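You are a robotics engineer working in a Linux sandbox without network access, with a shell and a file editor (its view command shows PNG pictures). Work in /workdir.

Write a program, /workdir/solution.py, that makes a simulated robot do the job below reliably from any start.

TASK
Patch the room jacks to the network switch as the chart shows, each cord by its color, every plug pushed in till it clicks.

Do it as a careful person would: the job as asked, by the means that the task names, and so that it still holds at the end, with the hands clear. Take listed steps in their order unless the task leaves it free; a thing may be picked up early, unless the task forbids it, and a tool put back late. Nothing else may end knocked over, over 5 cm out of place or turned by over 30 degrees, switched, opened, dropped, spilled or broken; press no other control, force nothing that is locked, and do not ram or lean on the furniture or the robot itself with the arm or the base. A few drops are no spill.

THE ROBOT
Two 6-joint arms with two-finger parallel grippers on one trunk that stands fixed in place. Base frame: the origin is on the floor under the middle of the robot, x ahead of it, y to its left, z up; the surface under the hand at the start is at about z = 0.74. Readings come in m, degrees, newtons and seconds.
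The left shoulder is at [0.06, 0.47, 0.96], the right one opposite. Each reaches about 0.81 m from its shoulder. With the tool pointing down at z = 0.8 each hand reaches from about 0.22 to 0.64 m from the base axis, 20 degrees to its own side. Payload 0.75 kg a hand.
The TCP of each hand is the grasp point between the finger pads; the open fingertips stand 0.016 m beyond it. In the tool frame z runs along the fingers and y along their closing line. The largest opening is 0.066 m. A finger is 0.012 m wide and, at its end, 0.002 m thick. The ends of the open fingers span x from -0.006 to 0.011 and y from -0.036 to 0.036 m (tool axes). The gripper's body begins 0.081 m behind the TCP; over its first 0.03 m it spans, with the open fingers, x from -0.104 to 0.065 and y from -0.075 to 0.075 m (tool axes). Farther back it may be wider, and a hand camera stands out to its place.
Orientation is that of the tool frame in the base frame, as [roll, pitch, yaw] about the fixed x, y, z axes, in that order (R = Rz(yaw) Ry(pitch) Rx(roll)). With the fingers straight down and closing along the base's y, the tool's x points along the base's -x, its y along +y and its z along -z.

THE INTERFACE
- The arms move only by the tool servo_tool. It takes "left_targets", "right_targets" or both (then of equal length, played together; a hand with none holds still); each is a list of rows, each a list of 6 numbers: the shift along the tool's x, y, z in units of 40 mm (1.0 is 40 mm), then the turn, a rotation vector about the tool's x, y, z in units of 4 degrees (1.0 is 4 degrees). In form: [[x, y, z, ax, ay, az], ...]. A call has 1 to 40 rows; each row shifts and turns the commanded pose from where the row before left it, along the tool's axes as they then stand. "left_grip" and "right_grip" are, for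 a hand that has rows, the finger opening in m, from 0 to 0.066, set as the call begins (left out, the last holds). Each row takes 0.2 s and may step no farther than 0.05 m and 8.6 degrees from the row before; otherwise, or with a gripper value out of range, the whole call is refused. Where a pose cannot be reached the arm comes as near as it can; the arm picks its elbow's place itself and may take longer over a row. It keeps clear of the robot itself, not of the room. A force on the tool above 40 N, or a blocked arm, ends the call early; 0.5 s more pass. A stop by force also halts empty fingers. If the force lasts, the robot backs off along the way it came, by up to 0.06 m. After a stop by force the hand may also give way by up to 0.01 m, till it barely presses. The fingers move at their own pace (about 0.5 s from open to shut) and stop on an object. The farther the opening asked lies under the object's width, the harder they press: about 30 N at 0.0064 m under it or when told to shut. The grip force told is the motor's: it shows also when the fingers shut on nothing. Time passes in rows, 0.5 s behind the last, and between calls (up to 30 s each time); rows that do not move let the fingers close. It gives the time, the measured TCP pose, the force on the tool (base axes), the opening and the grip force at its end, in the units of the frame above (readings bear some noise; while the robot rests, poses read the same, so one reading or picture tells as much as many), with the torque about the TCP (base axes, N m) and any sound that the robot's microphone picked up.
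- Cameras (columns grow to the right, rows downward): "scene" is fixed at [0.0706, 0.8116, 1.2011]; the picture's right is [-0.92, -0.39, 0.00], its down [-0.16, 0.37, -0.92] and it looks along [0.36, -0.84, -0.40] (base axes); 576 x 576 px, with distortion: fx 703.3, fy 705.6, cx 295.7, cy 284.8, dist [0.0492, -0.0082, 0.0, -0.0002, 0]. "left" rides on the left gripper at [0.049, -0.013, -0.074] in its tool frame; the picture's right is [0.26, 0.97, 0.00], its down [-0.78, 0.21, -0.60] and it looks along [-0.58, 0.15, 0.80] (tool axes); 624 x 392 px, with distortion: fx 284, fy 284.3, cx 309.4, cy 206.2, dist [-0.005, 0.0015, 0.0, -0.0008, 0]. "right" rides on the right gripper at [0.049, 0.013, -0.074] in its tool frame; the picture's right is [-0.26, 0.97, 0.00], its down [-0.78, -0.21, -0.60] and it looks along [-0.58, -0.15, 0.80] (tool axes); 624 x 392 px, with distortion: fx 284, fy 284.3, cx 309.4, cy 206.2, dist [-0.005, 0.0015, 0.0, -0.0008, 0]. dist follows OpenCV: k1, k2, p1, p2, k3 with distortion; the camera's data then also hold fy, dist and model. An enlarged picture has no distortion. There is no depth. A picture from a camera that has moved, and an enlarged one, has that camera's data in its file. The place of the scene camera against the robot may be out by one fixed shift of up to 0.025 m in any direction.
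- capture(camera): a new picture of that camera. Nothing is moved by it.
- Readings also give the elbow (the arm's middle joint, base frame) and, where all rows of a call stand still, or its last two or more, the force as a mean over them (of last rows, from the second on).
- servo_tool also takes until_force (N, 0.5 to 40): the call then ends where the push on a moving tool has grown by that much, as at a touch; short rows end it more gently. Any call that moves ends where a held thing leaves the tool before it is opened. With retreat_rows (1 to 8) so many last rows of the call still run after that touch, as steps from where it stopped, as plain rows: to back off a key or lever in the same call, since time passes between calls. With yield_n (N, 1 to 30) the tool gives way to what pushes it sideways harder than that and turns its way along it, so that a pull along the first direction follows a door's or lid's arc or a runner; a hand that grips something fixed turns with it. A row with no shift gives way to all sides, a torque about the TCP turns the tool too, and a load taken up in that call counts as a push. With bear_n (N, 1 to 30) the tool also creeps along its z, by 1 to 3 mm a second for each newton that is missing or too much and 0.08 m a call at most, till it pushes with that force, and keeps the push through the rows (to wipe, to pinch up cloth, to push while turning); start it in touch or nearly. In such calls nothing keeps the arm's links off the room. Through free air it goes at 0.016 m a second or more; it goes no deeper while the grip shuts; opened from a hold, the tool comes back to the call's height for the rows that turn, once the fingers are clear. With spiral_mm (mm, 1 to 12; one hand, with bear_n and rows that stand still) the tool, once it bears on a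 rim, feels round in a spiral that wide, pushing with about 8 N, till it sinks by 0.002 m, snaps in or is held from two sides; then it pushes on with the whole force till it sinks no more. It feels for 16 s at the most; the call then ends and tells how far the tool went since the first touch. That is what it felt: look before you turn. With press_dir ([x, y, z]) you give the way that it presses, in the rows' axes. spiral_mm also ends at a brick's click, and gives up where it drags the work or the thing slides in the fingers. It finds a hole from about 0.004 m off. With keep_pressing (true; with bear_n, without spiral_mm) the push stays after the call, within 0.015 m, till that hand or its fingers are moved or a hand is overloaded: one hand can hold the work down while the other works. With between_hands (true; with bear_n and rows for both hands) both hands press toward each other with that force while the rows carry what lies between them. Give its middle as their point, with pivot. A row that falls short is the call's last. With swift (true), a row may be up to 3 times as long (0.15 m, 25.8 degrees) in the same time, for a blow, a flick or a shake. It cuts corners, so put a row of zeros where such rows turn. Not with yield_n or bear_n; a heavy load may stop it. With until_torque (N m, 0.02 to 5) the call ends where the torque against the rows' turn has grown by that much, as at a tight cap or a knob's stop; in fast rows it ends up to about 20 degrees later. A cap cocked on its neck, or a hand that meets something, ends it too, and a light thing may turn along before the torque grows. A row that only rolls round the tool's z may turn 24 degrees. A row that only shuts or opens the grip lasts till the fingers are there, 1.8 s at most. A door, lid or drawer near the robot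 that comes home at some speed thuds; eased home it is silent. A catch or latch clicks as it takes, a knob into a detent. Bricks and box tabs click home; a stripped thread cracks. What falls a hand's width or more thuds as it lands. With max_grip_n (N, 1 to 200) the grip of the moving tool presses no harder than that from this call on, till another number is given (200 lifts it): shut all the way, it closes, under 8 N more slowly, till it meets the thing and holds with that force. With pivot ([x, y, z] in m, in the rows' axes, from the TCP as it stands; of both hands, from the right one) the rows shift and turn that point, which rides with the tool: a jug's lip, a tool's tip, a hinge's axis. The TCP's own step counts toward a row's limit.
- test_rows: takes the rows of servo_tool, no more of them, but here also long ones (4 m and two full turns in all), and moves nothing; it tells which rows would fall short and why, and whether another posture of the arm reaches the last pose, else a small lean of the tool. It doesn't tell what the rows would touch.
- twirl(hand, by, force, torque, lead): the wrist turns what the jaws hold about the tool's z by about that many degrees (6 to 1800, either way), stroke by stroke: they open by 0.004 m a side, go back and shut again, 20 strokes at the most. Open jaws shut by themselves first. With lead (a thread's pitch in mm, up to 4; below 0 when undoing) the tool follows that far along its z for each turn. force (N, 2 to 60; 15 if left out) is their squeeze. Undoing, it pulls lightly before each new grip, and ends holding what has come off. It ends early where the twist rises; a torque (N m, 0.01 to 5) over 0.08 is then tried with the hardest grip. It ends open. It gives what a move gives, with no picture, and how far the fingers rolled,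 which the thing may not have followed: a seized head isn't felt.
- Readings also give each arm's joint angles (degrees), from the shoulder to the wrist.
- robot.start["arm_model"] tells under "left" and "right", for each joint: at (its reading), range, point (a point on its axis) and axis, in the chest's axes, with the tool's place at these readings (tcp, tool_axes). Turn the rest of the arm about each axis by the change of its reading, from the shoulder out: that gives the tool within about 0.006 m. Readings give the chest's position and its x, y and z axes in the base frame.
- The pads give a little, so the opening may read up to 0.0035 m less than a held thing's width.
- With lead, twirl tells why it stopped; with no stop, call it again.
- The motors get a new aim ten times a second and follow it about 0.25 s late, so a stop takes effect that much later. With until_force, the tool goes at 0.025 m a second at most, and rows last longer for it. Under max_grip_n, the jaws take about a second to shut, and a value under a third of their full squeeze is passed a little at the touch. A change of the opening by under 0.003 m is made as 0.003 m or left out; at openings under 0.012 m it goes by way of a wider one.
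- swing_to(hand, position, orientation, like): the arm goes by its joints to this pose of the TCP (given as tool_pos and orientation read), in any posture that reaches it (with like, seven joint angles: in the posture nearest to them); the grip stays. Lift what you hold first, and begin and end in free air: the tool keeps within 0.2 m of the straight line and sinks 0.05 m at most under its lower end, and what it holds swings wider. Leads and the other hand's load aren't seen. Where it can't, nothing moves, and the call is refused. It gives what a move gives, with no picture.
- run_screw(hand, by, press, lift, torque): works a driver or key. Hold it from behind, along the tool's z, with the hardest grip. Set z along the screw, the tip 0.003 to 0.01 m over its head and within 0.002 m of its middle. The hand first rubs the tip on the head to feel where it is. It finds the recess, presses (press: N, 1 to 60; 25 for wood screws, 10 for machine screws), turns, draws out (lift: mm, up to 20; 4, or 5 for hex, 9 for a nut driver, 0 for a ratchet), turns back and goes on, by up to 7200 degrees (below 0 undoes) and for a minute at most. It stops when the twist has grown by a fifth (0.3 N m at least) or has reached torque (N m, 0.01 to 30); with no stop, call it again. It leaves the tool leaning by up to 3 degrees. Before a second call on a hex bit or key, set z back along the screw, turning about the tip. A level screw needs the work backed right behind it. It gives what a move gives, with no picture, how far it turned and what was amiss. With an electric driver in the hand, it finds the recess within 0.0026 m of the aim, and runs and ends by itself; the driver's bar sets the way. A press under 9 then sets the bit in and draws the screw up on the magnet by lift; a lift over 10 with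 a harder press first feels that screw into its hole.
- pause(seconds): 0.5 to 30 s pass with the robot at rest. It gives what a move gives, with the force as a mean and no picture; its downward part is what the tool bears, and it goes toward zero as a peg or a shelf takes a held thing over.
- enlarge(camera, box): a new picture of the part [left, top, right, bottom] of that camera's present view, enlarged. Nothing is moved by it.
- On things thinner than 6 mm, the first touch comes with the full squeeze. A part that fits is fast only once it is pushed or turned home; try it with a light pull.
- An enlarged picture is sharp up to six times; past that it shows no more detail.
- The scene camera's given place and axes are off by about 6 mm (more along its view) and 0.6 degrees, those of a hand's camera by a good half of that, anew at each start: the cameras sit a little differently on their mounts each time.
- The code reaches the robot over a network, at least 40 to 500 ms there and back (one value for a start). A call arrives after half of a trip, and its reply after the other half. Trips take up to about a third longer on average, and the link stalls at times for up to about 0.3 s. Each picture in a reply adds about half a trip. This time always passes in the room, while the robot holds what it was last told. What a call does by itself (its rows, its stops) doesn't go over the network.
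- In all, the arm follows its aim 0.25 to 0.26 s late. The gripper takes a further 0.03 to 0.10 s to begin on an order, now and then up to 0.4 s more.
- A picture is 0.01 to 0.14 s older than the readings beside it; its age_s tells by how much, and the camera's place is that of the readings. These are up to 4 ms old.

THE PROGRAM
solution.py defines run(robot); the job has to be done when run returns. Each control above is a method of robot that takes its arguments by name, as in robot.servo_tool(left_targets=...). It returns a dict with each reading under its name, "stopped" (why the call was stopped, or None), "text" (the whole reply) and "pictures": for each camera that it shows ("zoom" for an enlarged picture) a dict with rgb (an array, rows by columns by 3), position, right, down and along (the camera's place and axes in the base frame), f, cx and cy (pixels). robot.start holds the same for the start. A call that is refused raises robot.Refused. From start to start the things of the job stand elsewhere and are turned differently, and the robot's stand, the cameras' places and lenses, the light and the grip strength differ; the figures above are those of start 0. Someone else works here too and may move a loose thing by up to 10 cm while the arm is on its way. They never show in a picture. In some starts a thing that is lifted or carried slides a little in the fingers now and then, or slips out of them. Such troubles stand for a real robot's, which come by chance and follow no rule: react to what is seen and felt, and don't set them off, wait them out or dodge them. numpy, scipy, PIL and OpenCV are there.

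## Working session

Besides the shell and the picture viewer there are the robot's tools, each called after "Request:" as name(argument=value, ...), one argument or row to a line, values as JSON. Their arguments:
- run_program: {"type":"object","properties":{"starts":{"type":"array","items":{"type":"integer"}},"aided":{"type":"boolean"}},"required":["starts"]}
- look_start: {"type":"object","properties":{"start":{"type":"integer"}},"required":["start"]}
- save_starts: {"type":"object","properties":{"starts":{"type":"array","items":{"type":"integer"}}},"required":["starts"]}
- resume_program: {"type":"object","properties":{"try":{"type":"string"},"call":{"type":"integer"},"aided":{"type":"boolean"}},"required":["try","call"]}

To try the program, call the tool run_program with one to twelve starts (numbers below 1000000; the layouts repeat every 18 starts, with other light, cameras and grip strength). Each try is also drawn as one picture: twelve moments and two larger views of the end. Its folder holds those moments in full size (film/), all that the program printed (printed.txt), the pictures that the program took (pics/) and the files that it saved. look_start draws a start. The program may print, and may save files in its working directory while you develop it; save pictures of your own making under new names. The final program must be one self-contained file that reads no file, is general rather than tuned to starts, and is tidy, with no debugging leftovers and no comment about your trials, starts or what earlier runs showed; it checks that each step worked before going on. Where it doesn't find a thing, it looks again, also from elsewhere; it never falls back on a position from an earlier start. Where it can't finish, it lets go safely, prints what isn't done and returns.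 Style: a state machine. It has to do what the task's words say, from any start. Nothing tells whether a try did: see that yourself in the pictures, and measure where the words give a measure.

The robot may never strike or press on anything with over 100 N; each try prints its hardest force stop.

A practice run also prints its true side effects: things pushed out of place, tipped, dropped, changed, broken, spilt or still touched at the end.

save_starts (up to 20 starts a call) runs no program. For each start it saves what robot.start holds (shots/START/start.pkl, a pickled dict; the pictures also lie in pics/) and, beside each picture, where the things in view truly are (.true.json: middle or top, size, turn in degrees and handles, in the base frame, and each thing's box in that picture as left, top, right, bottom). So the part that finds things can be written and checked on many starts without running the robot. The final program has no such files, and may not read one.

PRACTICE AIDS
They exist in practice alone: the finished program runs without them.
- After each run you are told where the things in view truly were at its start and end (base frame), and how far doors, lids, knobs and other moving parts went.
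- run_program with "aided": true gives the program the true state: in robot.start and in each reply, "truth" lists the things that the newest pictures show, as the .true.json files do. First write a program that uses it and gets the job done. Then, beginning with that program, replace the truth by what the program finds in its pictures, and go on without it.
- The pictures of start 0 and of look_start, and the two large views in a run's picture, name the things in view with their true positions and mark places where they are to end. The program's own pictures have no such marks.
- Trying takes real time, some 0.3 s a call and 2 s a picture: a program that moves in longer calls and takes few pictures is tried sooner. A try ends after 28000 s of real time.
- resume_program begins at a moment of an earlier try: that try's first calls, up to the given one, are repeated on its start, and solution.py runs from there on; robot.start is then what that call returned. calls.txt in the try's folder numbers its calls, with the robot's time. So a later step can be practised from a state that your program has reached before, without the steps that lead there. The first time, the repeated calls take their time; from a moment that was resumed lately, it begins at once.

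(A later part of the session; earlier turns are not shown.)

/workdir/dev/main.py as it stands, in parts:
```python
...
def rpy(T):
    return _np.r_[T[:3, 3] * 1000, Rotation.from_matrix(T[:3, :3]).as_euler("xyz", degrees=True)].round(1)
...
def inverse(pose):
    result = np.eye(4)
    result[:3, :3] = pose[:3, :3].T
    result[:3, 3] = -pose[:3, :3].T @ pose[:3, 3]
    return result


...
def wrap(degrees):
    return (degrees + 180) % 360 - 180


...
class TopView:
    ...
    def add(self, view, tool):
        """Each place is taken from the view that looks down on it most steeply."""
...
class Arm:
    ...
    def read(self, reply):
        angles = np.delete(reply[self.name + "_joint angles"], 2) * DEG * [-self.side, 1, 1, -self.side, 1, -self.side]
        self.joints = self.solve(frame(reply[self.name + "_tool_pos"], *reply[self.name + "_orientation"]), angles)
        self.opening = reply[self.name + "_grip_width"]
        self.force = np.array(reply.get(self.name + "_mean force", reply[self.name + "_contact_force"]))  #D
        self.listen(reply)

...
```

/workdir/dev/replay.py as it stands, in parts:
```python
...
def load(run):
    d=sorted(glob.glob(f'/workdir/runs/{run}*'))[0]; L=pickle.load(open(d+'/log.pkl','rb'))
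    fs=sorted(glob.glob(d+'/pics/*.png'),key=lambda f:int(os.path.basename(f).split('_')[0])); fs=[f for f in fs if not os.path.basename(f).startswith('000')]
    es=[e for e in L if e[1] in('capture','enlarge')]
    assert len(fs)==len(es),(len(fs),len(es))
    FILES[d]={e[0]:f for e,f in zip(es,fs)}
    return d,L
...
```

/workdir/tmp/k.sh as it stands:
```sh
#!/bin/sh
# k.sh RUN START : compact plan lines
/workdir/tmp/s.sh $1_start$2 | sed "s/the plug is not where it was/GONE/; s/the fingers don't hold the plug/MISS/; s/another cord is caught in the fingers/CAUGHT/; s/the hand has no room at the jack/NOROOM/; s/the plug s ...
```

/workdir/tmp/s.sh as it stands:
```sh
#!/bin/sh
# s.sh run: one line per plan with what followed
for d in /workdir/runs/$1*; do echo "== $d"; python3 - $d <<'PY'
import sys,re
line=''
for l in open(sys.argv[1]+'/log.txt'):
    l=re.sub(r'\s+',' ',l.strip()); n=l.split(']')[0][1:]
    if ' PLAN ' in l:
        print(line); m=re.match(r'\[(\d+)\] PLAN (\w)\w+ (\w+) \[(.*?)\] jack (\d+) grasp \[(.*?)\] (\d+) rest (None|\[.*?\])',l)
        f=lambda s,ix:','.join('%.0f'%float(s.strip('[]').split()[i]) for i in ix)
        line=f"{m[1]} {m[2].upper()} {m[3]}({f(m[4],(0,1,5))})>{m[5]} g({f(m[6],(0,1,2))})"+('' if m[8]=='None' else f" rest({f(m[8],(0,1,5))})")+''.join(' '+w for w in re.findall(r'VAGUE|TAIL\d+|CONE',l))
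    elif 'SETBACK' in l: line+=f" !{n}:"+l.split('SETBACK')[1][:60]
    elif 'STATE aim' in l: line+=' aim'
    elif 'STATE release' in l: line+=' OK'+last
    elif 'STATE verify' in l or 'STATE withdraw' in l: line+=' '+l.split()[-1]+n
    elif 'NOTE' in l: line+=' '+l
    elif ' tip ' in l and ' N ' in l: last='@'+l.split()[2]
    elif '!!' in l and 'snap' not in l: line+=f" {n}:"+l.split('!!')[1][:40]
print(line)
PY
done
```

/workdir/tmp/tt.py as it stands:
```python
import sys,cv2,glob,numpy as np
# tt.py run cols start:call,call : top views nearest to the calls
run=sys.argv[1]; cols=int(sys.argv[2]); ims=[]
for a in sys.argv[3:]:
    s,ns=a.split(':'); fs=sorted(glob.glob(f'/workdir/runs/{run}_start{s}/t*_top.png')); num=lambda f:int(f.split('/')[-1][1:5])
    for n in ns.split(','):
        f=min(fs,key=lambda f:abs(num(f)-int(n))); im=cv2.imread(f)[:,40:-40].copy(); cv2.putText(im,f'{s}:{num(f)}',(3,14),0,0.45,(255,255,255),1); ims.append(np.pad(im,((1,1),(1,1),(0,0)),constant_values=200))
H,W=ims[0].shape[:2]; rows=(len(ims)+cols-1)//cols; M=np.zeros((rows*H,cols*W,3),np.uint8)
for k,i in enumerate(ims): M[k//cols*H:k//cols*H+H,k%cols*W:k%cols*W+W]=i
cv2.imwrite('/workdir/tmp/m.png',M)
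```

View /workdir/tmp/m.png

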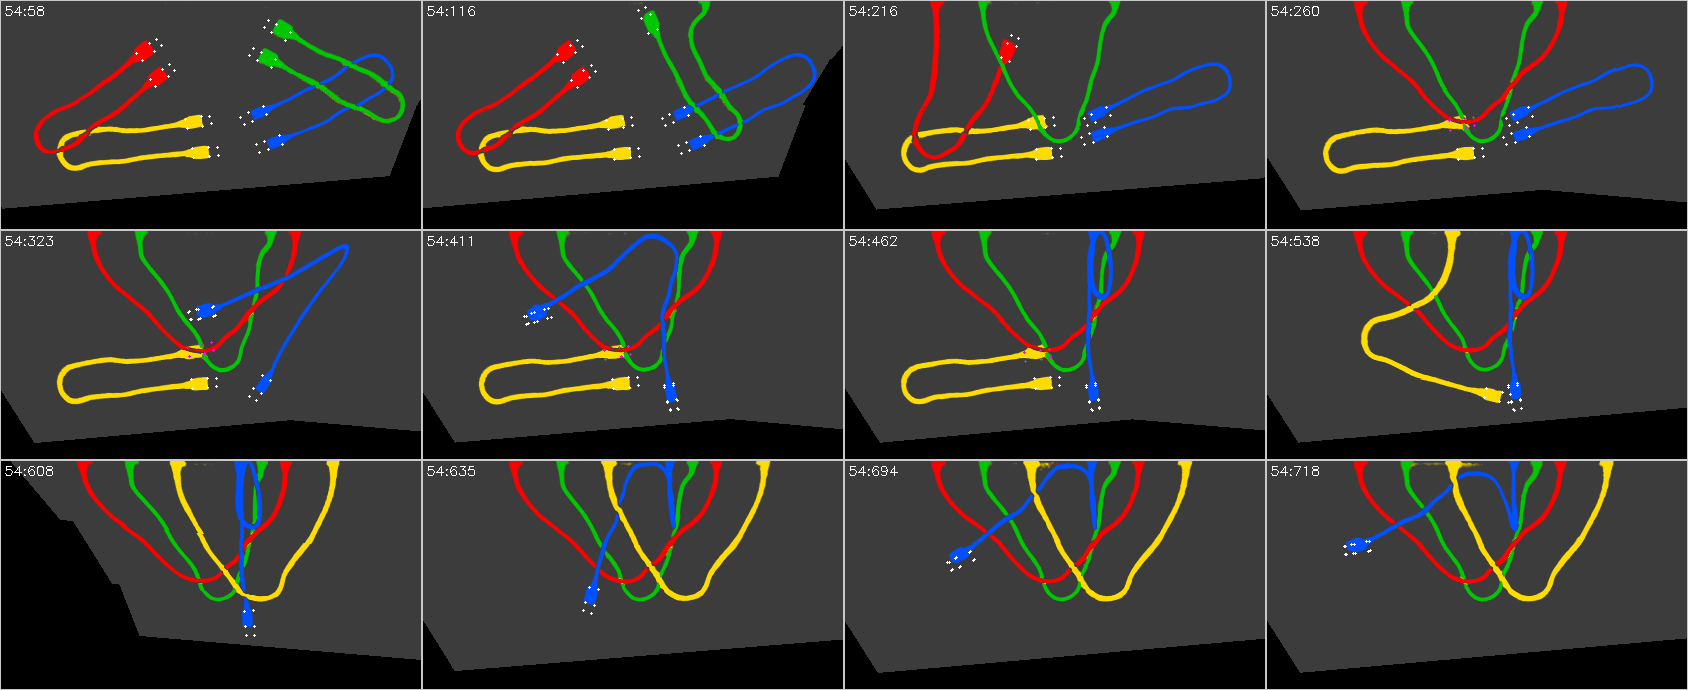

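```bash
cd /workdir; ls runs | sed 's/_start.*//' | sort | uniq -c | tail -14; cat > tmp/rel.py <<'EOF'
import sys,re,glob,pickle,numpy as np
sys.path.insert(0,'/workdir/dev')
import main as M
rows=[]
for d in sorted(glob.glob('/workdir/runs/02[2-9]_*')+glob.glob('/workdir/runs/03*')):
    try: L=open(d+'/log.txt').read().split('\n'); log=pickle.load(open(d+'/log.pkl','rb'))
    except Exception as e: continue
    tabs=[(n,o) for n,k,name,o in log if k=='keep' and name=='table']
    plan=None
    for l in L:
        l=re.sub(r'\s+',' ',l.strip())
        if ' PLAN ' in l:
            m=re.match(r'\[(\d+)\] PLAN (\w)\w+ (\w+) \[(.*?)\] jack (\d+) grasp \[(.*?)\] (\d+) rest (None|\[.*?\])',l)
            plan=(m,l) if m and m[8]!='None' else None; laid=False
        elif 'STATE lay_down' in l: laid=True
        elif 'SETBACK' in l: plan=None
        elif 'STATE survey' in l and plan and laid:
            m,ll=plan; plan=None; n=int(l.split(']')[0][1:])
            t=next((o for k,o in tabs if k>=n),None); t0=[o for k,o in tabs if k<=int(m[1])]
            if t is None or not t0: continue
            f=lambda s:np.array([float(x) for x in s.strip('[]').split()])
            a,r=f(m[4]),f(m[8]); col=m[3]
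            ps=[(M.rpy(M.inverse(t[0])@p[1]),p[2]) for p in t[2] if p[0]==col and (len(p)<4 or p[3])]
            p0=[(M.rpy(M.inverse(t0[-1][0])@p[1]),p[2]) for p in t0[-1][2] if p[0]==col]
            if not ps or not p0: continue
            q,roll=min(ps,key=lambda p:np.linalg.norm(p[0][:2]-r[:2])); r0=min(p0,key=lambda p:np.linalg.norm(p[0][:2]-a[:2]))[1]
            seated=sum(c==col for c in (t[1].values() if isinstance(t[1],dict) else []))
            kind='TAIL' if 'TAIL' in ll else 'CONE' if 'CONE' in ll else 'BOOT'
            rows.append((kind,seated,d.split('/')[-1].replace('_start',':'),m[1],col[0],a[[0,1,5]],r[[0,1,5]],q[[0,1,5]],r0,roll,f(m[6])))
pickle.dump(rows,open('/workdir/tmp/rel.pkl','wb'))
for k in ('BOOT','CONE'):
  for r in sorted((r for r in rows if r[0]==k),key=lambda r:(r[1],abs(M.wrap(r[6][2]-r[5][2])))):
    i=lambda v:','.join('%d'%x for x in v)
    print(r[0][0],r[1],r[2],r[3],r[4],i(r[5]),'>',i(r[6]),'err',i(np.r_[r[7][:2]-r[6][:2],M.wrap(r[7][2]-r[6][2])]),'roll %d>%d'%(r[8],r[9]),'g%d'%r[10][0])
EOF
python3 tmp/rel.py
```

```text
      1 018
      1 019
      1 020
      1 021
      1 022
      4 023
      4 024
      4 025
     12 026
     12 027
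      2 028
      2 029
      4 030
     12 031Traceback (most recent call last):
  File "/workdir/tmp/rel.py", line 23, in <module>
    ps=[(M.rpy(M.inverse(t[0])@p[1]),p[2]) for p in t[2] if p[0]==col and (len(p)<4 or p[3])]
                                     ~^^^
IndexError: tuple index out of range
```

```bash
cd /workdir; sed -i "s#02\[2-9\]_\*#02[6-9]_*#; s#p\[1\]),p\[2\])#p[1]),(list(p)+[0])[2])#g" tmp/rel.py; python3 tmp/rel.py
```

```text
B 0 026:30 52 g -22,-25,84 > -100,-60,84 err -3,4,19 roll -1>0 g-24
B 0 027:34 104 r -29,89,-81 > -115,120,-81 err -10,-7,-28 roll 0>0 g24
B 0 027:35 315 y -127,14,-81 > -85,-20,-81 err -5,0,-2 roll 0>37 g0
B 0 027:36 449 g -130,49,81 > -100,40,81 err 4,4,-8 roll 158>170 g25
B 0 027:37 54 r -49,52,-118 > -115,100,-118 err -1,-4,-13 roll 0>0 g0
B 0 027:40 254 y -25,-5,-98 > -100,0,-98 err -2,0,-16 roll 0>-1 g32
B 0 027:40 382 b -169,-33,90 > -190,-80,90 err 1,14,6 roll -1>-11 g0
B 0 027:42 138 r -73,55,-115 > -130,120,-115 err 0,-2,-22 roll 0>-179 g0
B 0 027:43 124 g -51,-179,66 > -85,-100,66 err -31,-9,27 roll -2>2 g0
B 0 027:43 150 r -44,84,-120 > -115,120,-120 err -3,-1,-13 roll 0>0 g13
B 0 030:47 52 g -44,-111,75 > -145,-40,75 err 0,-2,-2 roll -3>0 g-13
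B 0 031:47 52 g -44,-112,75 > -145,-40,75 err 2,1,-3 roll -3>0 g-13
B 0 031:55 59 r -48,53,-118 > -115,100,-118 err -3,0,-12 roll 0>0 g0
B 0 031:60 136 r -73,57,-113 > -115,120,-113 err -1,-5,-18 roll 0>1 g0
B 0 031:61 50 g -52,-179,66 > -100,-120,66 err -6,-1,10 roll -2>0 g0
B 0 031:61 121 r -45,84,-120 > -115,200,-120 err -21,4,-70 roll 0>2 g13
B 0 026:25 50 r -45,83,-120 > -85,160,-95 err -15,-42,-40 roll 1>0 g13
B 0 027:36 156 g -13,-92,52 > -70,120,27 err 0,4,26 roll -3>0 g-32
B 0 027:36 209 b -209,-82,111 > -175,-80,86 err 1,2,3 roll 0>-15 g0
B 0 027:36 353 g -48,-16,99 > -160,120,74 err -9,-42,34 roll -4>177 g-40
B 0 027:37 74 g -25,-77,82 > -100,-60,57 err 0,1,7 roll -3>1 g-24
B 0 027:39 476 b -238,37,135 > -145,140,110 err 4,0,-20 roll 1>-19 g0
B 0 027:39 500 b -264,66,131 > -175,160,106 err 11,-4,-21 roll -1>0 g0
B 0 031:53 140 g -61,-139,98 > -160,-40,73 err 3,-1,0 roll -2>-1 g-13
B 0 031:54 260 b -164,-58,114 > -115,0,89 err -26,-5,25 roll 0>0 g0
B 0 031:54 372 b -169,118,125 > -100,160,100 err -18,-12,8 roll 1>0 g13
B 0 031:57 440 b -216,40,141 > -100,180,116 err 6,-8,-34 roll 0>-41 g-13
B 0 027:35 148 g -58,-137,98 > -100,-80,48 err -3,-3,7 roll 0>-22 g-13
B 1 027:34 161 r -126,40,-99 > -100,-80,-99 err 2,4,17 roll 1>2 g0
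B 1 027:34 313 b -81,-162,-40 > -115,-100,-40 err 15,-42,-9 roll 0>0 g0
B 1 027:38 336 y -162,56,-87 > -115,-140,-87 err -4,5,-10 roll 1>-90 g0
B 1 027:39 521 y -13,-14,-44 > -190,-140,-44 err -17,-23,-43 roll 0>2 g32
B 1 027:40 106 r -89,-26,-51 > -160,-120,-51 err -3,0,-25 roll -1>0 g0
B 1 027:43 424 b -11,5,41 > -70,40,41 err 4,-1,8 roll 0>0 g-15
B 1 027:43 597 b -133,95,43 > -100,140,43 err -7,-13,-17 roll -48>-44 g0
B 1 027:43 616 b -107,126,26 > -70,180,26 err -17,-22,-14 roll -44>-69 g0
B 1 027:43 652 b -80,146,7 > -70,180,7 err -10,-13,5 roll 100>76 g25
B 1 027:43 671 b -80,166,12 > -85,200,12 err -7,-21,5 roll 76>-111 g25
B 1 027:43 690 b -92,178,18 > -115,200,18 err -8,-7,13 roll -111>85 g-25
B 1 027:43 709 b -123,193,31 > -70,200,31 err -16,-22,-12 roll 85>161 g25
B 1 027:44 117 r -108,49,-56 > -85,-40,-56 err 3,-3,0 roll 2>0 g0
B 1 030:49 256 r -110,37,-93 > -130,-60,-93 err 4,2,4 roll 6>13 g0
B 1 031:51 359 y -189,-46,-87 > -160,-120,-87 err -3,0,5 roll 1>0 g0
B 1 031:52 131 r -110,39,-95 > -145,-100,-95 err 0,8,2 roll 3>16 g0
B 1 027:34 221 g -132,-25,87 > -115,80,62 err 14,5,-5 roll -3>-2 g0
B 1 027:38 115 r -78,64,-64 > -70,-60,-39 err -4,0,-10 roll 4>0 g0
B 1 027:40 83 r -71,106,-5 > -100,20,19 err 10,-46,-71 roll 4>-1 g0
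B 1 027:40 163 g -30,-47,33 > -85,-20,8 err 0,26,26 roll 0>1 g-32
B 1 027:40 329 y -145,-42,-108 > -145,-160,-83 err 3,0,-1 roll -1>3 g0
B 1 027:41 77 r -113,71,-88 > -100,-100,-63 err -4,3,-1 roll 2>5 g0
B 1 027:44 208 g -22,-54,31 > -70,20,6 err 6,22,29 roll -1>0 g-32
B 1 030:49 412 b -259,12,111 > -175,80,86 err 3,1,-2 roll -1>0 g13
B 1 031:50 790 r -113,-85,-87 > -115,-120,-62 err -15,24,-29 roll 53>31 g26
B 1 031:51 151 r -87,44,-45 > -130,-80,-70 err -3,2,-1 roll 3>0 g0
B 1 031:52 230 g -140,-25,123 > -130,120,98 err 10,-2,-7 roll -3>0 g0
B 1 031:52 411 b -256,-32,120 > -175,100,95 err 14,3,-13 roll 0>0 g13
B 1 031:54 538 y -237,-36,-103 > -160,-180,-78 err 6,2,0 roll 0>0 g-13
B 1 031:56 326 y -249,0,-118 > -175,-80,-93 err -1,1,2 roll 0>0 g-13
B 1 031:57 273 y -214,32,-89 > -145,-240,-64 err 4,1,-9 roll 0>0 g0
B 1 027:36 295 y -146,-7,-132 > -130,-240,-82 err 3,11,-19 roll 0>4 g0
B 1 031:56 619 b -258,-59,129 > -145,80,79 err 3,0,-2 roll 0>0 g13
B 1 031:58 233 r -85,22,-71 > -100,-60,-21 err 24,37,-36 roll -1>0 g0
C 0 030:46 53 g -20,12,75 > -115,-20,75 err 2,2,21 roll 0>0 g-32
C 0 030:46 149 r -25,109,-85 > -115,140,-85 err -2,-7,-24 roll 0>0 g32
C 0 030:47 123 r -27,46,-82 > -115,100,-82 err -2,-6,-21 roll -1>1 g24
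C 0 030:48 54 g -23,-25,83 > -100,-60,83 err 0,3,18 roll 1>-1 g-24
C 0 030:49 194 r -42,84,-105 > -115,120,-105 err -3,-2,-15 roll 0>0 g32
C 0 031:47 123 r -27,46,-83 > -115,80,-83 err -1,-7,-19 roll 0>1 g24
C 0 031:50 338 r -104,37,-82 > -145,100,-82 err -1,0,-6 roll 0>4 g0
C 0 031:52 68 r -31,93,-82 > -115,120,-82 err -4,-9,-23 roll -1>0 g24
C 0 031:53 343 y -134,49,-84 > -190,40,-84 err -2,-4,-7 roll 12>0 g0
C 0 031:55 120 g -25,-78,82 > -115,0,82 err 4,-2,0 roll 1>-3 g-24
C 0 031:56 166 r -20,13,-84 > -115,100,-84 err -62,-19,-51 roll -1>-11 g32
C 0 031:57 513 b -93,171,81 > -130,140,81 err -13,0,0 roll -41>90 g0
C 0 031:57 593 b -158,115,83 > -145,180,83 err 4,-22,2 roll 60>89 g25
C 0 031:57 620 b -140,157,85 > -160,180,85 err 8,-16,6 roll 89>89 g25
C 0 031:57 700 b -195,95,97 > -190,160,97 err 6,-7,2 roll -122>-48 g-25
C 0 031:57 727 b -183,152,100 > -205,120,100 err -4,-7,2 roll -48>79 g0
C 0 031:57 1084 b -135,47,59 > -100,40,59 err 0,10,-10 roll 179>-179 g25
C 0 031:58 52 r -20,104,-63 > -115,120,-63 err -2,-7,-18 roll 7>0 g32
C 0 031:58 422 y -24,-4,-97 > -115,80,-97 err -32,0,-30 roll -1>149 g32
C 0 031:60 1044 b -126,-116,21 > -115,-180,21 err 1,-6,-11 roll 71>91 g25
C 0 031:61 307 y -37,-23,-89 > -130,40,-89 err -22,-30,-52 roll 0>-26 g15
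C 0 030:48 217 r -27,54,-100 > -85,100,-75 err -7,-13,-36 roll 0>0 g32
C 0 031:50 132 g -22,-55,75 > -85,-20,50 err 0,3,10 roll 0>0 g-32
C 0 031:54 287 b -141,-5,115 > -100,20,90 err -13,-1,10 roll 0>91 g0
C 1 030:47 388 y -64,113,64 > -130,-40,64 err -14,3,160 roll 0>1 g0
C 1 030:48 385 g -114,137,76 > -130,160,76 err 3,-7,0 roll -44>-6 g0
C 1 031:50 588 y -209,-74,-97 > -130,-160,-97 err 29,5,26 roll 0>0 g-15
C 1 031:54 608 b -237,-59,-176 > -205,60,-176 err 2,4,-20 roll 68>1 g25
C 1 031:54 747 b -123,185,101 > -115,240,101 err 5,-10,-5 roll -179>138 g25
C 1 031:54 857 b -143,215,102 > -100,200,102 err 0,-11,-5 roll 149>-179 g25
C 1 031:56 532 r -191,66,-89 > -145,-80,-89 err 13,7,41 roll 35>38 g0
C 1 031:58 261 r -75,-22,-58 > -100,-120,-58 err -9,5,-13 roll 0>20 g15
C 1 031:61 969 y -70,-178,-45 > -130,-240,-45 err 7,61,-17 roll 87>69 g25
C 1 031:61 1021 y -107,-184,-64 > -130,-240,-64 err 2,40,-11 roll 54>45 g0
C 1 030:47 1079 y -108,-56,-50 > -130,-100,-25 err 40,31,-29 roll 95>171 g40
C 1 030:48 353 g -138,6,107 > -115,140,82 err 1,-2,-6 roll 0>-44 g0
C 1 031:50 539 r -145,-78,-98 > -145,-120,-73 err 135,255,39 roll -17>69 g0
C 1 031:50 929 r -101,-87,-85 > -115,-120,-60 err -12,12,-33 roll 54>32 g0
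C 1 031:54 694 b -141,144,115 > -115,200,90 err -5,-16,9 roll 131>-179 g25
C 1 031:58 514 y -155,64,-120 > -190,-80,-95 err 20,11,23 roll -21>26 g0
C 1 031:60 344 y -227,-26,-103 > -130,-140,-78 err 5,0,9 roll 1>0 g-24
C 1 031:61 891 y -132,-197,-71 > -115,-240,-46 err 36,45,-6 roll 51>81 g0
C 1 031:50 753 r -119,-88,-91 > -115,-120,-41 err 1,34,-45 roll 50>53 g0
C 1 031:61 609 y -104,-157,-52 > -115,-180,-2 err -14,-2,-53 roll 89>89 g25
C 1 031:61 719 y -105,-218,-56 > -160,-220,-106 err 20,24,38 roll 89>85 g25
C 1 031:54 637 b -203,64,163 > -190,120,88 err -46,-54,70 roll 1>178 g-25
```

```bash
cd /workdir; python3 tmp/tt.py 031 4 57:55,97,138,176,222,273,311,355,388,440,469,539 60:50,136,200,280,344,380,420,480; tmp/k.sh 031 60 | cut -c1-1500
```

```text
== /workdir/runs/031_start60||50 L g(-54,-43,83)>7 g(-8,-18,0) OK@16|87 L g(-93,-28,68)>3 g(0,-25,0) OK@16|136 L r(-73,57,-114)>1 g(0,0,0) (-115,120,-114)|174 L r(-97,92,-114)>1 g(8,-25,0) OK@16|220 L r(-88,38,-76)>8 g(0,-25,0) OK@12|263 L y(-162,12,-84)>5 g(-8,-25,0) OK@12|310 L y(-228,-27,-104)>10 g(-26,-18,0) (-145,-200,-79) !324: take MISS|344 L y(-228,-26,-104)>10 g(-24,0,0) (-130,-140,-79) CONE 356: REACH |380 R y(-124,-139,-70)>10 g(0,-18,0) OK@12|423 R b(-240,-50,134)>6 g(0,-25,0) (-130,-60,84) VAGUE TAIL48 !434: take ONTOP|452 L b(-238,-51,133)>6 g(1,-20,-177) (-115,80,83) VAGUE TAIL60|500 L b(-69,51,28)>6 g(0,-12,1) (-115,60,52) TAIL50 !514: take MISS|547 L b(-49,28,16)>6 g(-1,20,2) (-115,-80,66) TAIL156|595 L b(-114,-109,34)>6 g(0,1,2) (-130,-80,59) TAIL60|642 R b(-116,-99,34)>6 g(0,0,7) (-145,-60,84) TAIL61|688 L b(-108,-81,43)>6 g(0,0,-12) (-130,-60,68) TAIL84 !700: take MISS|731 R b(-104,-82,41)>6 g(0,-9,-4) (-145,-60,91) TAIL83 !743: take MISS|773 L b(-104,-82,41)>6 g(0,-9,-7) (-130,-60,66) TAIL83 !785: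 take MISS|815 R b(-104,-82,41)>6 g(0,-9,-16) (-145,-60,91) TAIL93 !828: lift MISS|859 L b(-93,-105,26)>6 g(0,0,-1) (-130,-60,76) TAIL72 !872: lift MISS|882 L b(-116,-111,30)>6 g(0,0,-7) (-145,-60,80) TAIL72 !894: take MISS|903 R b(-115,-111,30)>6 g(0,0,-1) (-145,-60,80) TAIL72 !906: peek GONE|938 L b(-124,-108,26)>6 g(0,-13,8) (-130,-60,51) TAIL54 !950: take MISS|960 R b(-116,-110,30)>6 g(16,-1,-3) (-145,-60,80) TAIL60 !963: peek GONE|995 R b(-124,-108,26)>6 g(0
```

View /workdir/tmp/m.png

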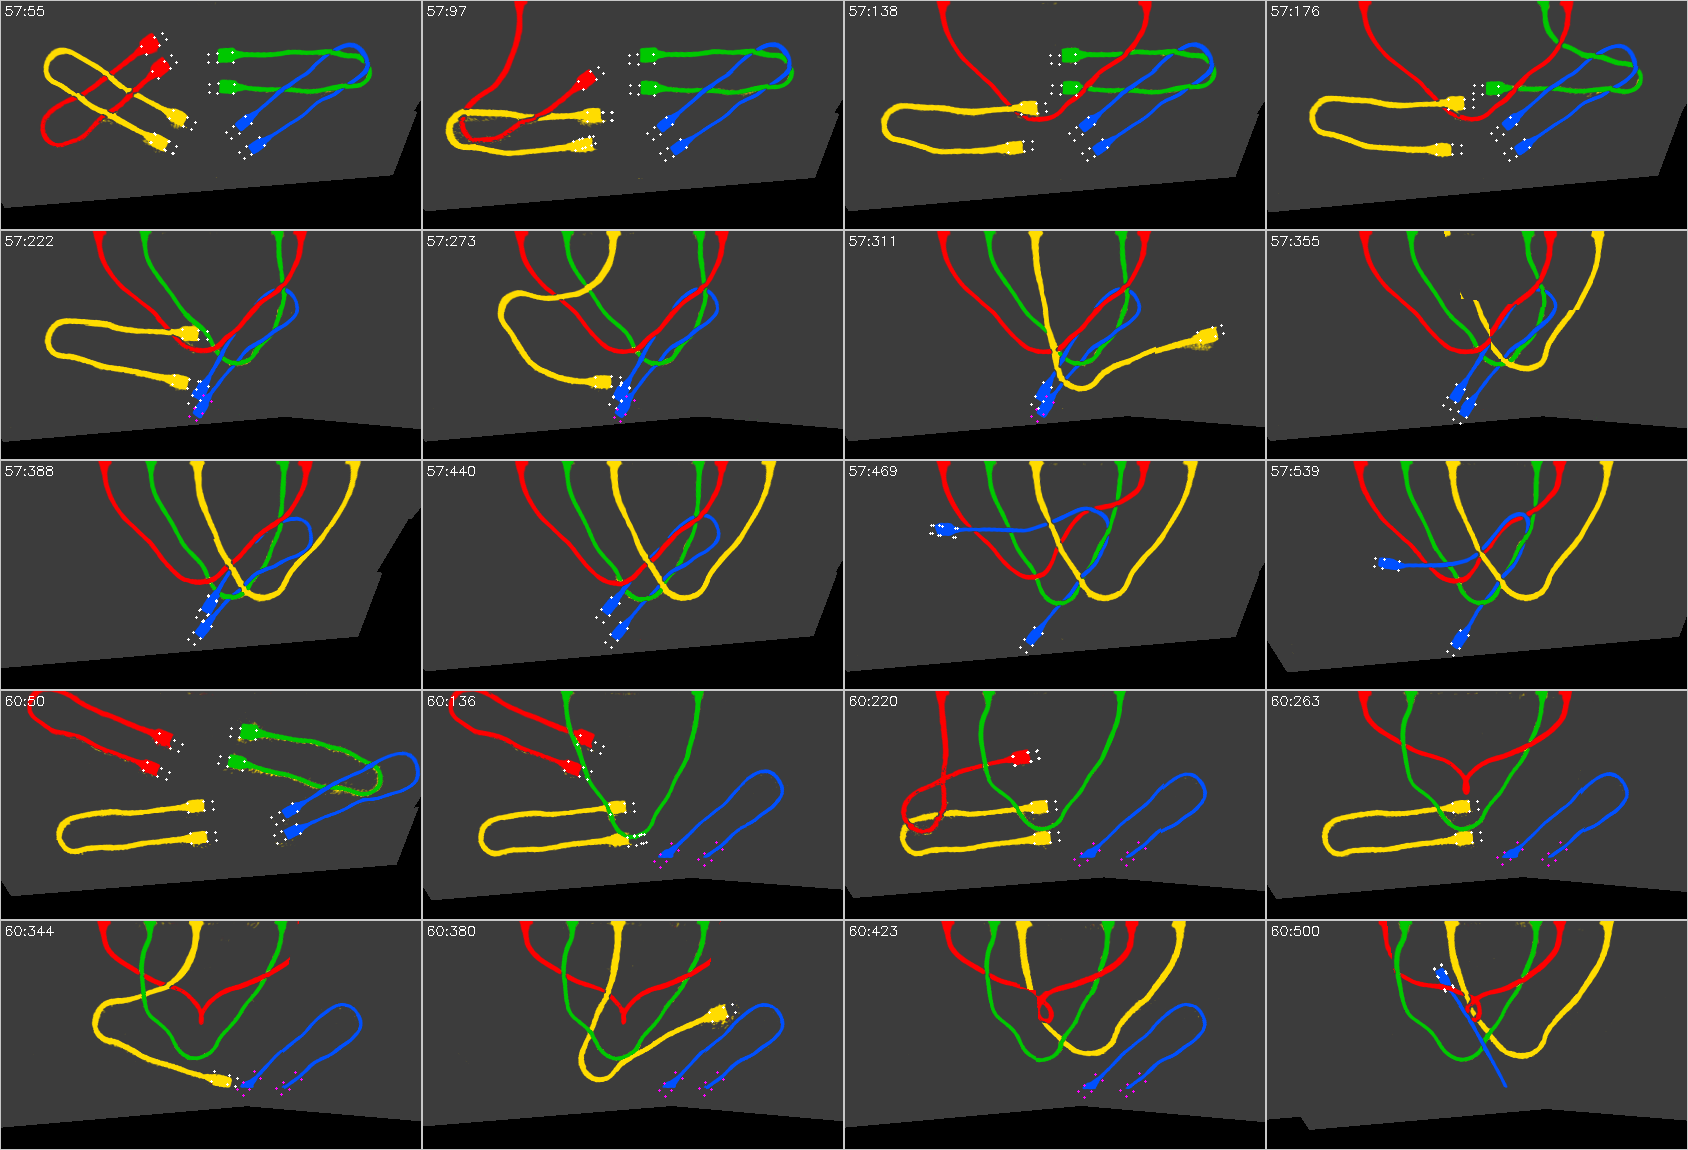

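```bash
cd /workdir; cat > tmp/lay.py <<'EOF'
import sys,cv2,glob,numpy as np
ims={}
for d in sorted(glob.glob('/workdir/runs/02[6-9]_*')+glob.glob('/workdir/runs/03*')):
    fs=sorted(glob.glob(d+'/t*_top.png')); s=int(d.split('start')[1])
    if fs and int(fs[0].split('/')[-1][1:5])<80: ims[s%18]=(s,fs[0])
out=[]
for k in sorted(ims):
    im=cv2.imread(ims[k][1])[:200].copy(); cv2.putText(im,f'L{k} s{ims[k][0]}',(3,190),0,0.5,(255,255,255),1); out.append(np.pad(im,((1,1),(1,1),(0,0)),constant_values=200))
cols=3;H,W=out[0].shape[:2]; M=np.zeros(((len(out)+cols-1)//cols*H,cols*W,3),np.uint8)
for k,i in enumerate(out): M[k//cols*H:k//cols*H+H,k%cols*W:k%cols*W+W]=i
cv2.imwrite('/workdir/tmp/m.png',M)
EOF
python3 tmp/lay.py
```

```text
(no output)
```

View /workdir/tmp/m.png

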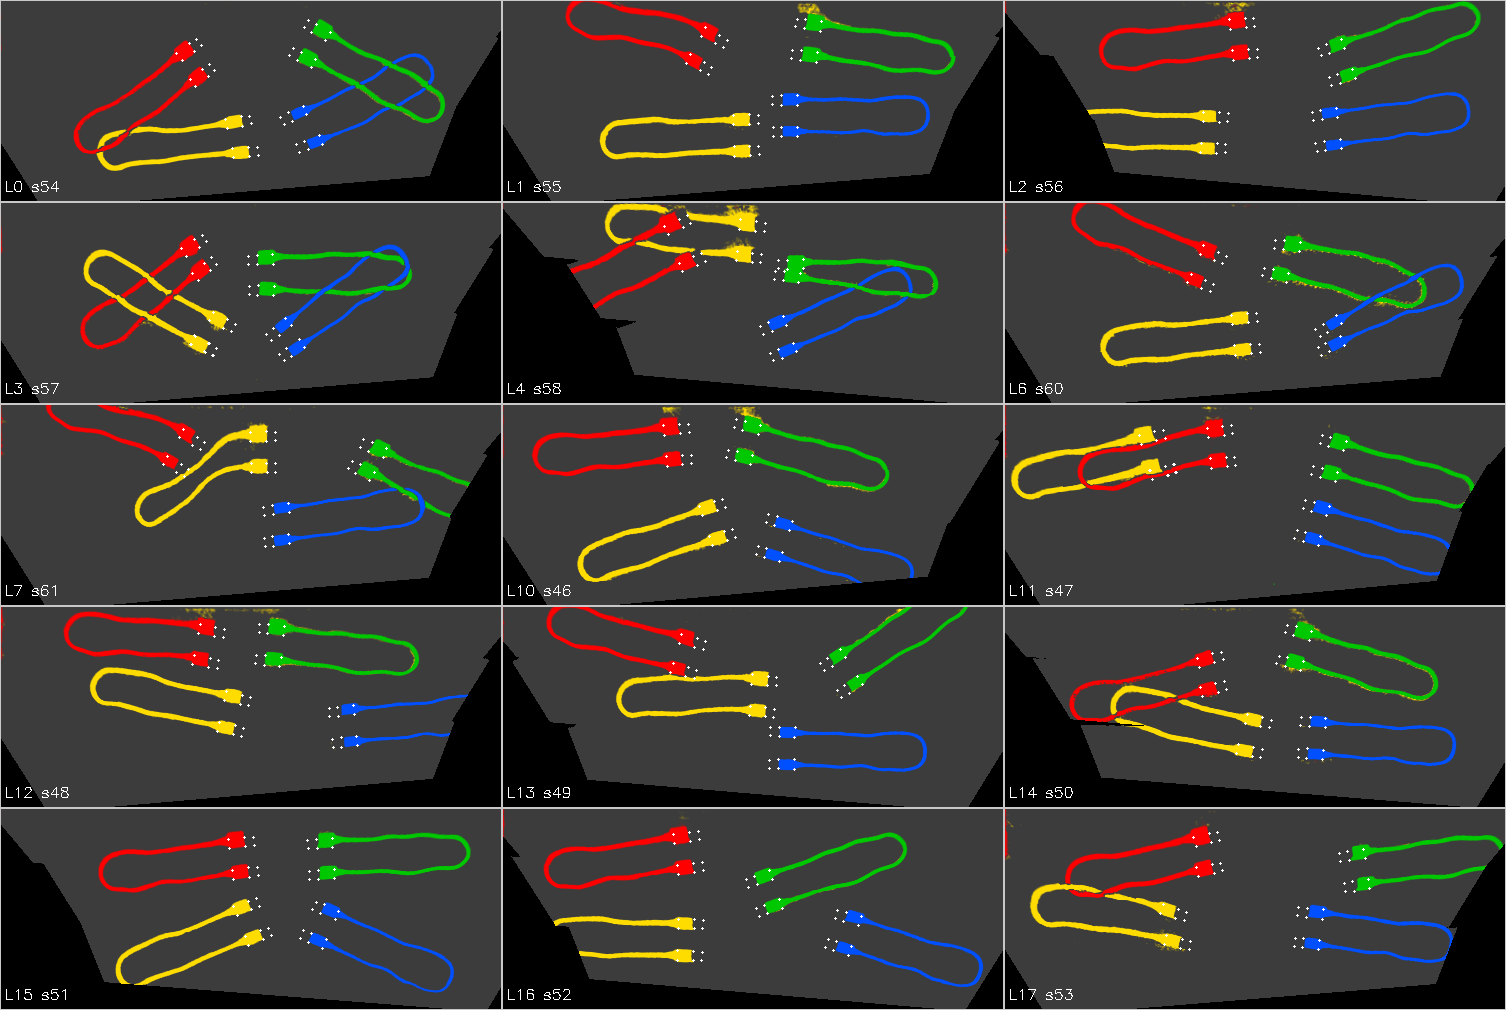

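```bash
cd /workdir; cat > tmp/sec.py <<'EOF'
import sys,re,glob,pickle,numpy as np
sys.path.insert(0,'/workdir/dev')
import main as M
rows=[]
for d in sorted(glob.glob('/workdir/runs/02[6-9]_*')+glob.glob('/workdir/runs/03*')):
    try: L=open(d+'/log.txt').read().split('\n'); log=pickle.load(open(d+'/log.pkl','rb'))
    except Exception as e: continue
    tabs=[(n,o) for n,k,name,o in log if k=='keep' and name=='table']
    plan=None; done=set()
    for l in L:
        l=re.sub(r'\s+',' ',l.strip())
        if ' PLAN ' in l:
            plan=re.match(r'\[(\d+)\] PLAN (\w)\w+ (\w+) \[(.*?)\] jack (\d+) grasp \[(.*?)\] (\d+) rest (None|\[.*?\])',l)
        elif 'STATE release' in l and plan:
            m=plan; n=int(l.split(']')[0][1:]); col=m[3]
            if col in done: continue
            done.add(col)
            t=next((o for k,o in tabs if k>=n),None); t0=[o for k,o in tabs if k<=int(m[1])]
            if t is None or not t0: continue
            f=lambda s:np.array([float(x) for x in s.strip('[]').split()])
            a=f(m[4])
            g=lambda t:[np.r_[M.rpy(M.inverse(t[0])@p[1])[[0,1,5]],(list(p)+[0])[2],(list(p)+[1,1])[3]] for p in t[2] if p[0]==col]
            p0=sorted(g(t0[-1]),key=lambda p:np.linalg.norm(p[:2]-a[:2])); p1=g(t)
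            if len(p0)<2: continue
            o=p0[1]; h=a[5]*M.DEG; side=-np.sin(h)*(o[0]-a[0])+np.cos(h)*(o[1]-a[1])
            rows.append((col[0],'open' if side*a[5]>0 else 'CLOSE',d.split('/')[-1].replace('_start',':'),m[1],a[[0,1,5]],m[5],o[:3],p1[0] if p1 else None))
i=lambda v:'-' if v is None else ','.join('%d'%x for x in v)
for r in sorted(rows,key=lambda r:(r[1],r[0],r[6][0])):
    if r[1]=='CLOSE' or r[0] in 'yb': print(r[0],r[1],r[2],r[3],i(r[4]),'>',r[5],'| other',i(r[6]),'->',i(r[7]))
EOF
python3 tmp/sec.py
```

```text
b CLOSE 027:44 366 -236,-110,92 > 6 | other -172,-120,83 -> -16,-84,6,0,1
b CLOSE 027:39 803 -192,103,107 > 6 | other -170,109,95 -> -169,97,101,-4,1
b CLOSE 027:38 169 -208,-105,97 > 6 | other -159,-95,99 -> -50,-111,11,0,1
b CLOSE 027:34 278 -193,-120,71 > 6 | other -152,-139,73 -> -81,-162,-40,0,1
b CLOSE 027:43 325 -195,-34,98 > 6 | other -146,-48,92 -> -55,-1,50,-22,1
y CLOSE 027:37 317 -216,3,-88 > 5 | other -167,3,-89 -> -171,0,-134,0,1
y CLOSE 027:34 366 -210,90,-88 > 5 | other -162,85,-91 -> -37,99,14,0,1
y CLOSE 027:42 333 -213,4,-85 > 5 | other -162,11,-84 -> -162,-2,-114,0,1
y CLOSE 027:38 294 -210,55,-92 > 5 | other -162,56,-87 -> -162,56,-87,1,1
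y CLOSE 027:36 232 -218,4,-85 > 5 | other -158,8,-79 -> -157,9,-80,0,1
y CLOSE 027:39 211 -213,34,-100 > 5 | other -147,19,-92 -> -40,-14,-49,0,1
y CLOSE 027:41 316 -219,80,-100 > 5 | other -139,52,-89 -> -8,66,1,0,1
y CLOSE 027:35 471 -151,34,-124 > 5 | other -98,0,-109 -> -64,-37,-74,19,1
b open 031:54 411 -118,147,108 > 6 | other -243,-59,-168 -> -243,-59,-168,1,1
b open 030:49 376 -162,-9,85 > 6 | other -235,-34,92 -> -259,12,111,-1,1
b open 031:50 232 -163,-84,86 > 6 | other -210,-80,85 -> -237,-36,110,0,0
b open 030:46 424 -162,-34,73 > 6 | other -210,-19,73 -> -226,21,100,0,1
b open 031:47 374 -141,-85,73 > 6 | other -207,-68,83 -> -237,7,106,0,1
b open 031:56 230 -160,-100,98 > 6 | other -207,-106,98 -> -258,-60,129,0,1
b open 031:52 291 -151,-139,73 > 6 | other -195,-125,72 -> -256,-32,120,0,1
b open 030:48 173 -147,-130,95 > 6 | other -193,-135,95 -> -240,-107,145,0,0
b open 031:53 206 -145,-77,83 > 6 | other -191,-72,83 -> -222,20,99,0,1
b open 030:47 583 -135,-91,67 > 6 | other -189,-84,70 -> -189,45,86,-4,1
b open 027:40 402 -157,-43,109 > 6 | other -188,-65,97 -> -224,6,106,0,1
b open 027:37 228 -141,-43,90 > 6 | other -187,-43,90 -> -189,-12,83,-2,1
b open 031:55 249 -139,-43,90 > 6 | other -187,-44,90 -> -193,-6,83,0,1
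b open 031:51 286 -140,-108,66 > 6 | other -183,-89,66 -> -213,15,98,0,1
b open 031:58 347 -160,5,107 > 6 | other -182,-9,96 -> -175,57,76,0,1
b open 027:41 248 -146,-60,98 > 6 | other -176,-7,83 -> -176,-7,83,-1,1
b open 027:36 381 -148,-60,102 > 6 | other -173,-77,89 -> -211,0,101,0,1
b open 027:35 382 -145,-76,83 > 6 | other -171,-43,75 -> -166,-23,64,-1,1
b open 031:61 393 -130,6,96 > 6 | other -170,20,94 -> -166,29,65,166,1
y open 031:54 493 -112,-28,-83 > 5 | other -224,3,-112 -> -237,-36,-103,0,1
y open 031:57 222 -144,20,-92 > 5 | other -217,35,-102 -> -214,32,-89,0,1
y open 031:55 287 -170,2,-88 > 5 | other -216,3,-88 -> -231,-42,-104,0,1
y open 031:52 360 -131,100,-91 > 5 | other -210,89,-88 -> -251,58,175,0,0
y open 031:56 270 -163,52,-92 > 5 | other -210,56,-92 -> -249,0,-118,0,1
y open 031:60 263 -161,11,-84 > 5 | other -208,7,-84 -> -227,-26,-103,1,1
y open 031:50 282 -163,-13,-103 > 5 | other -207,0,-100 -> -216,-57,-95,0,1
y open 031:53 372 -143,36,-68 > 5 | other -192,35,-92 -> -195,-51,-127,0,1
y open 030:46 384 -140,55,-71 > 5 | other -185,40,-71 -> -191,-72,-85,0,1
y open 031:51 248 -134,1,-68 > 5 | other -178,-17,-68 -> -178,-17,-68,1,1
y open 030:48 136 -127,14,-103 > 5 | other -175,25,-102 -> -158,-79,-73,0,1
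y open 027:44 278 -125,-40,-75 > 5 | other -171,-51,-74 -> -171,-51,-74,0,1
y open 031:61 354 -103,-24,-131 > 5 | other -152,9,-141 -> -155,2,-104,174,1
y open 031:58 450 -84,-46,-92 > 5 | other -147,79,-127 -> -155,64,-120,-21,1
y open 030:49 122 -99,-23,-94 > 5 | other -146,-19,-94 -> -115,-82,-59,14,1
y open 027:40 275 -68,-13,-92 > 5 | other -102,0,-114 -> -145,-42,-108,-1,1
y open 031:47 254 -82,138,-78 > 5 | other -87,136,-75 -> -21,150,16,-1,1
y open 027:43 54 -37,-22,-89 > 5 | other -84,-23,-89 -> -31,-26,-26,0,1
y open 030:47 228 -36,148,-78 > 5 | other -82,139,-78 -> -52,131,51,0,1
```

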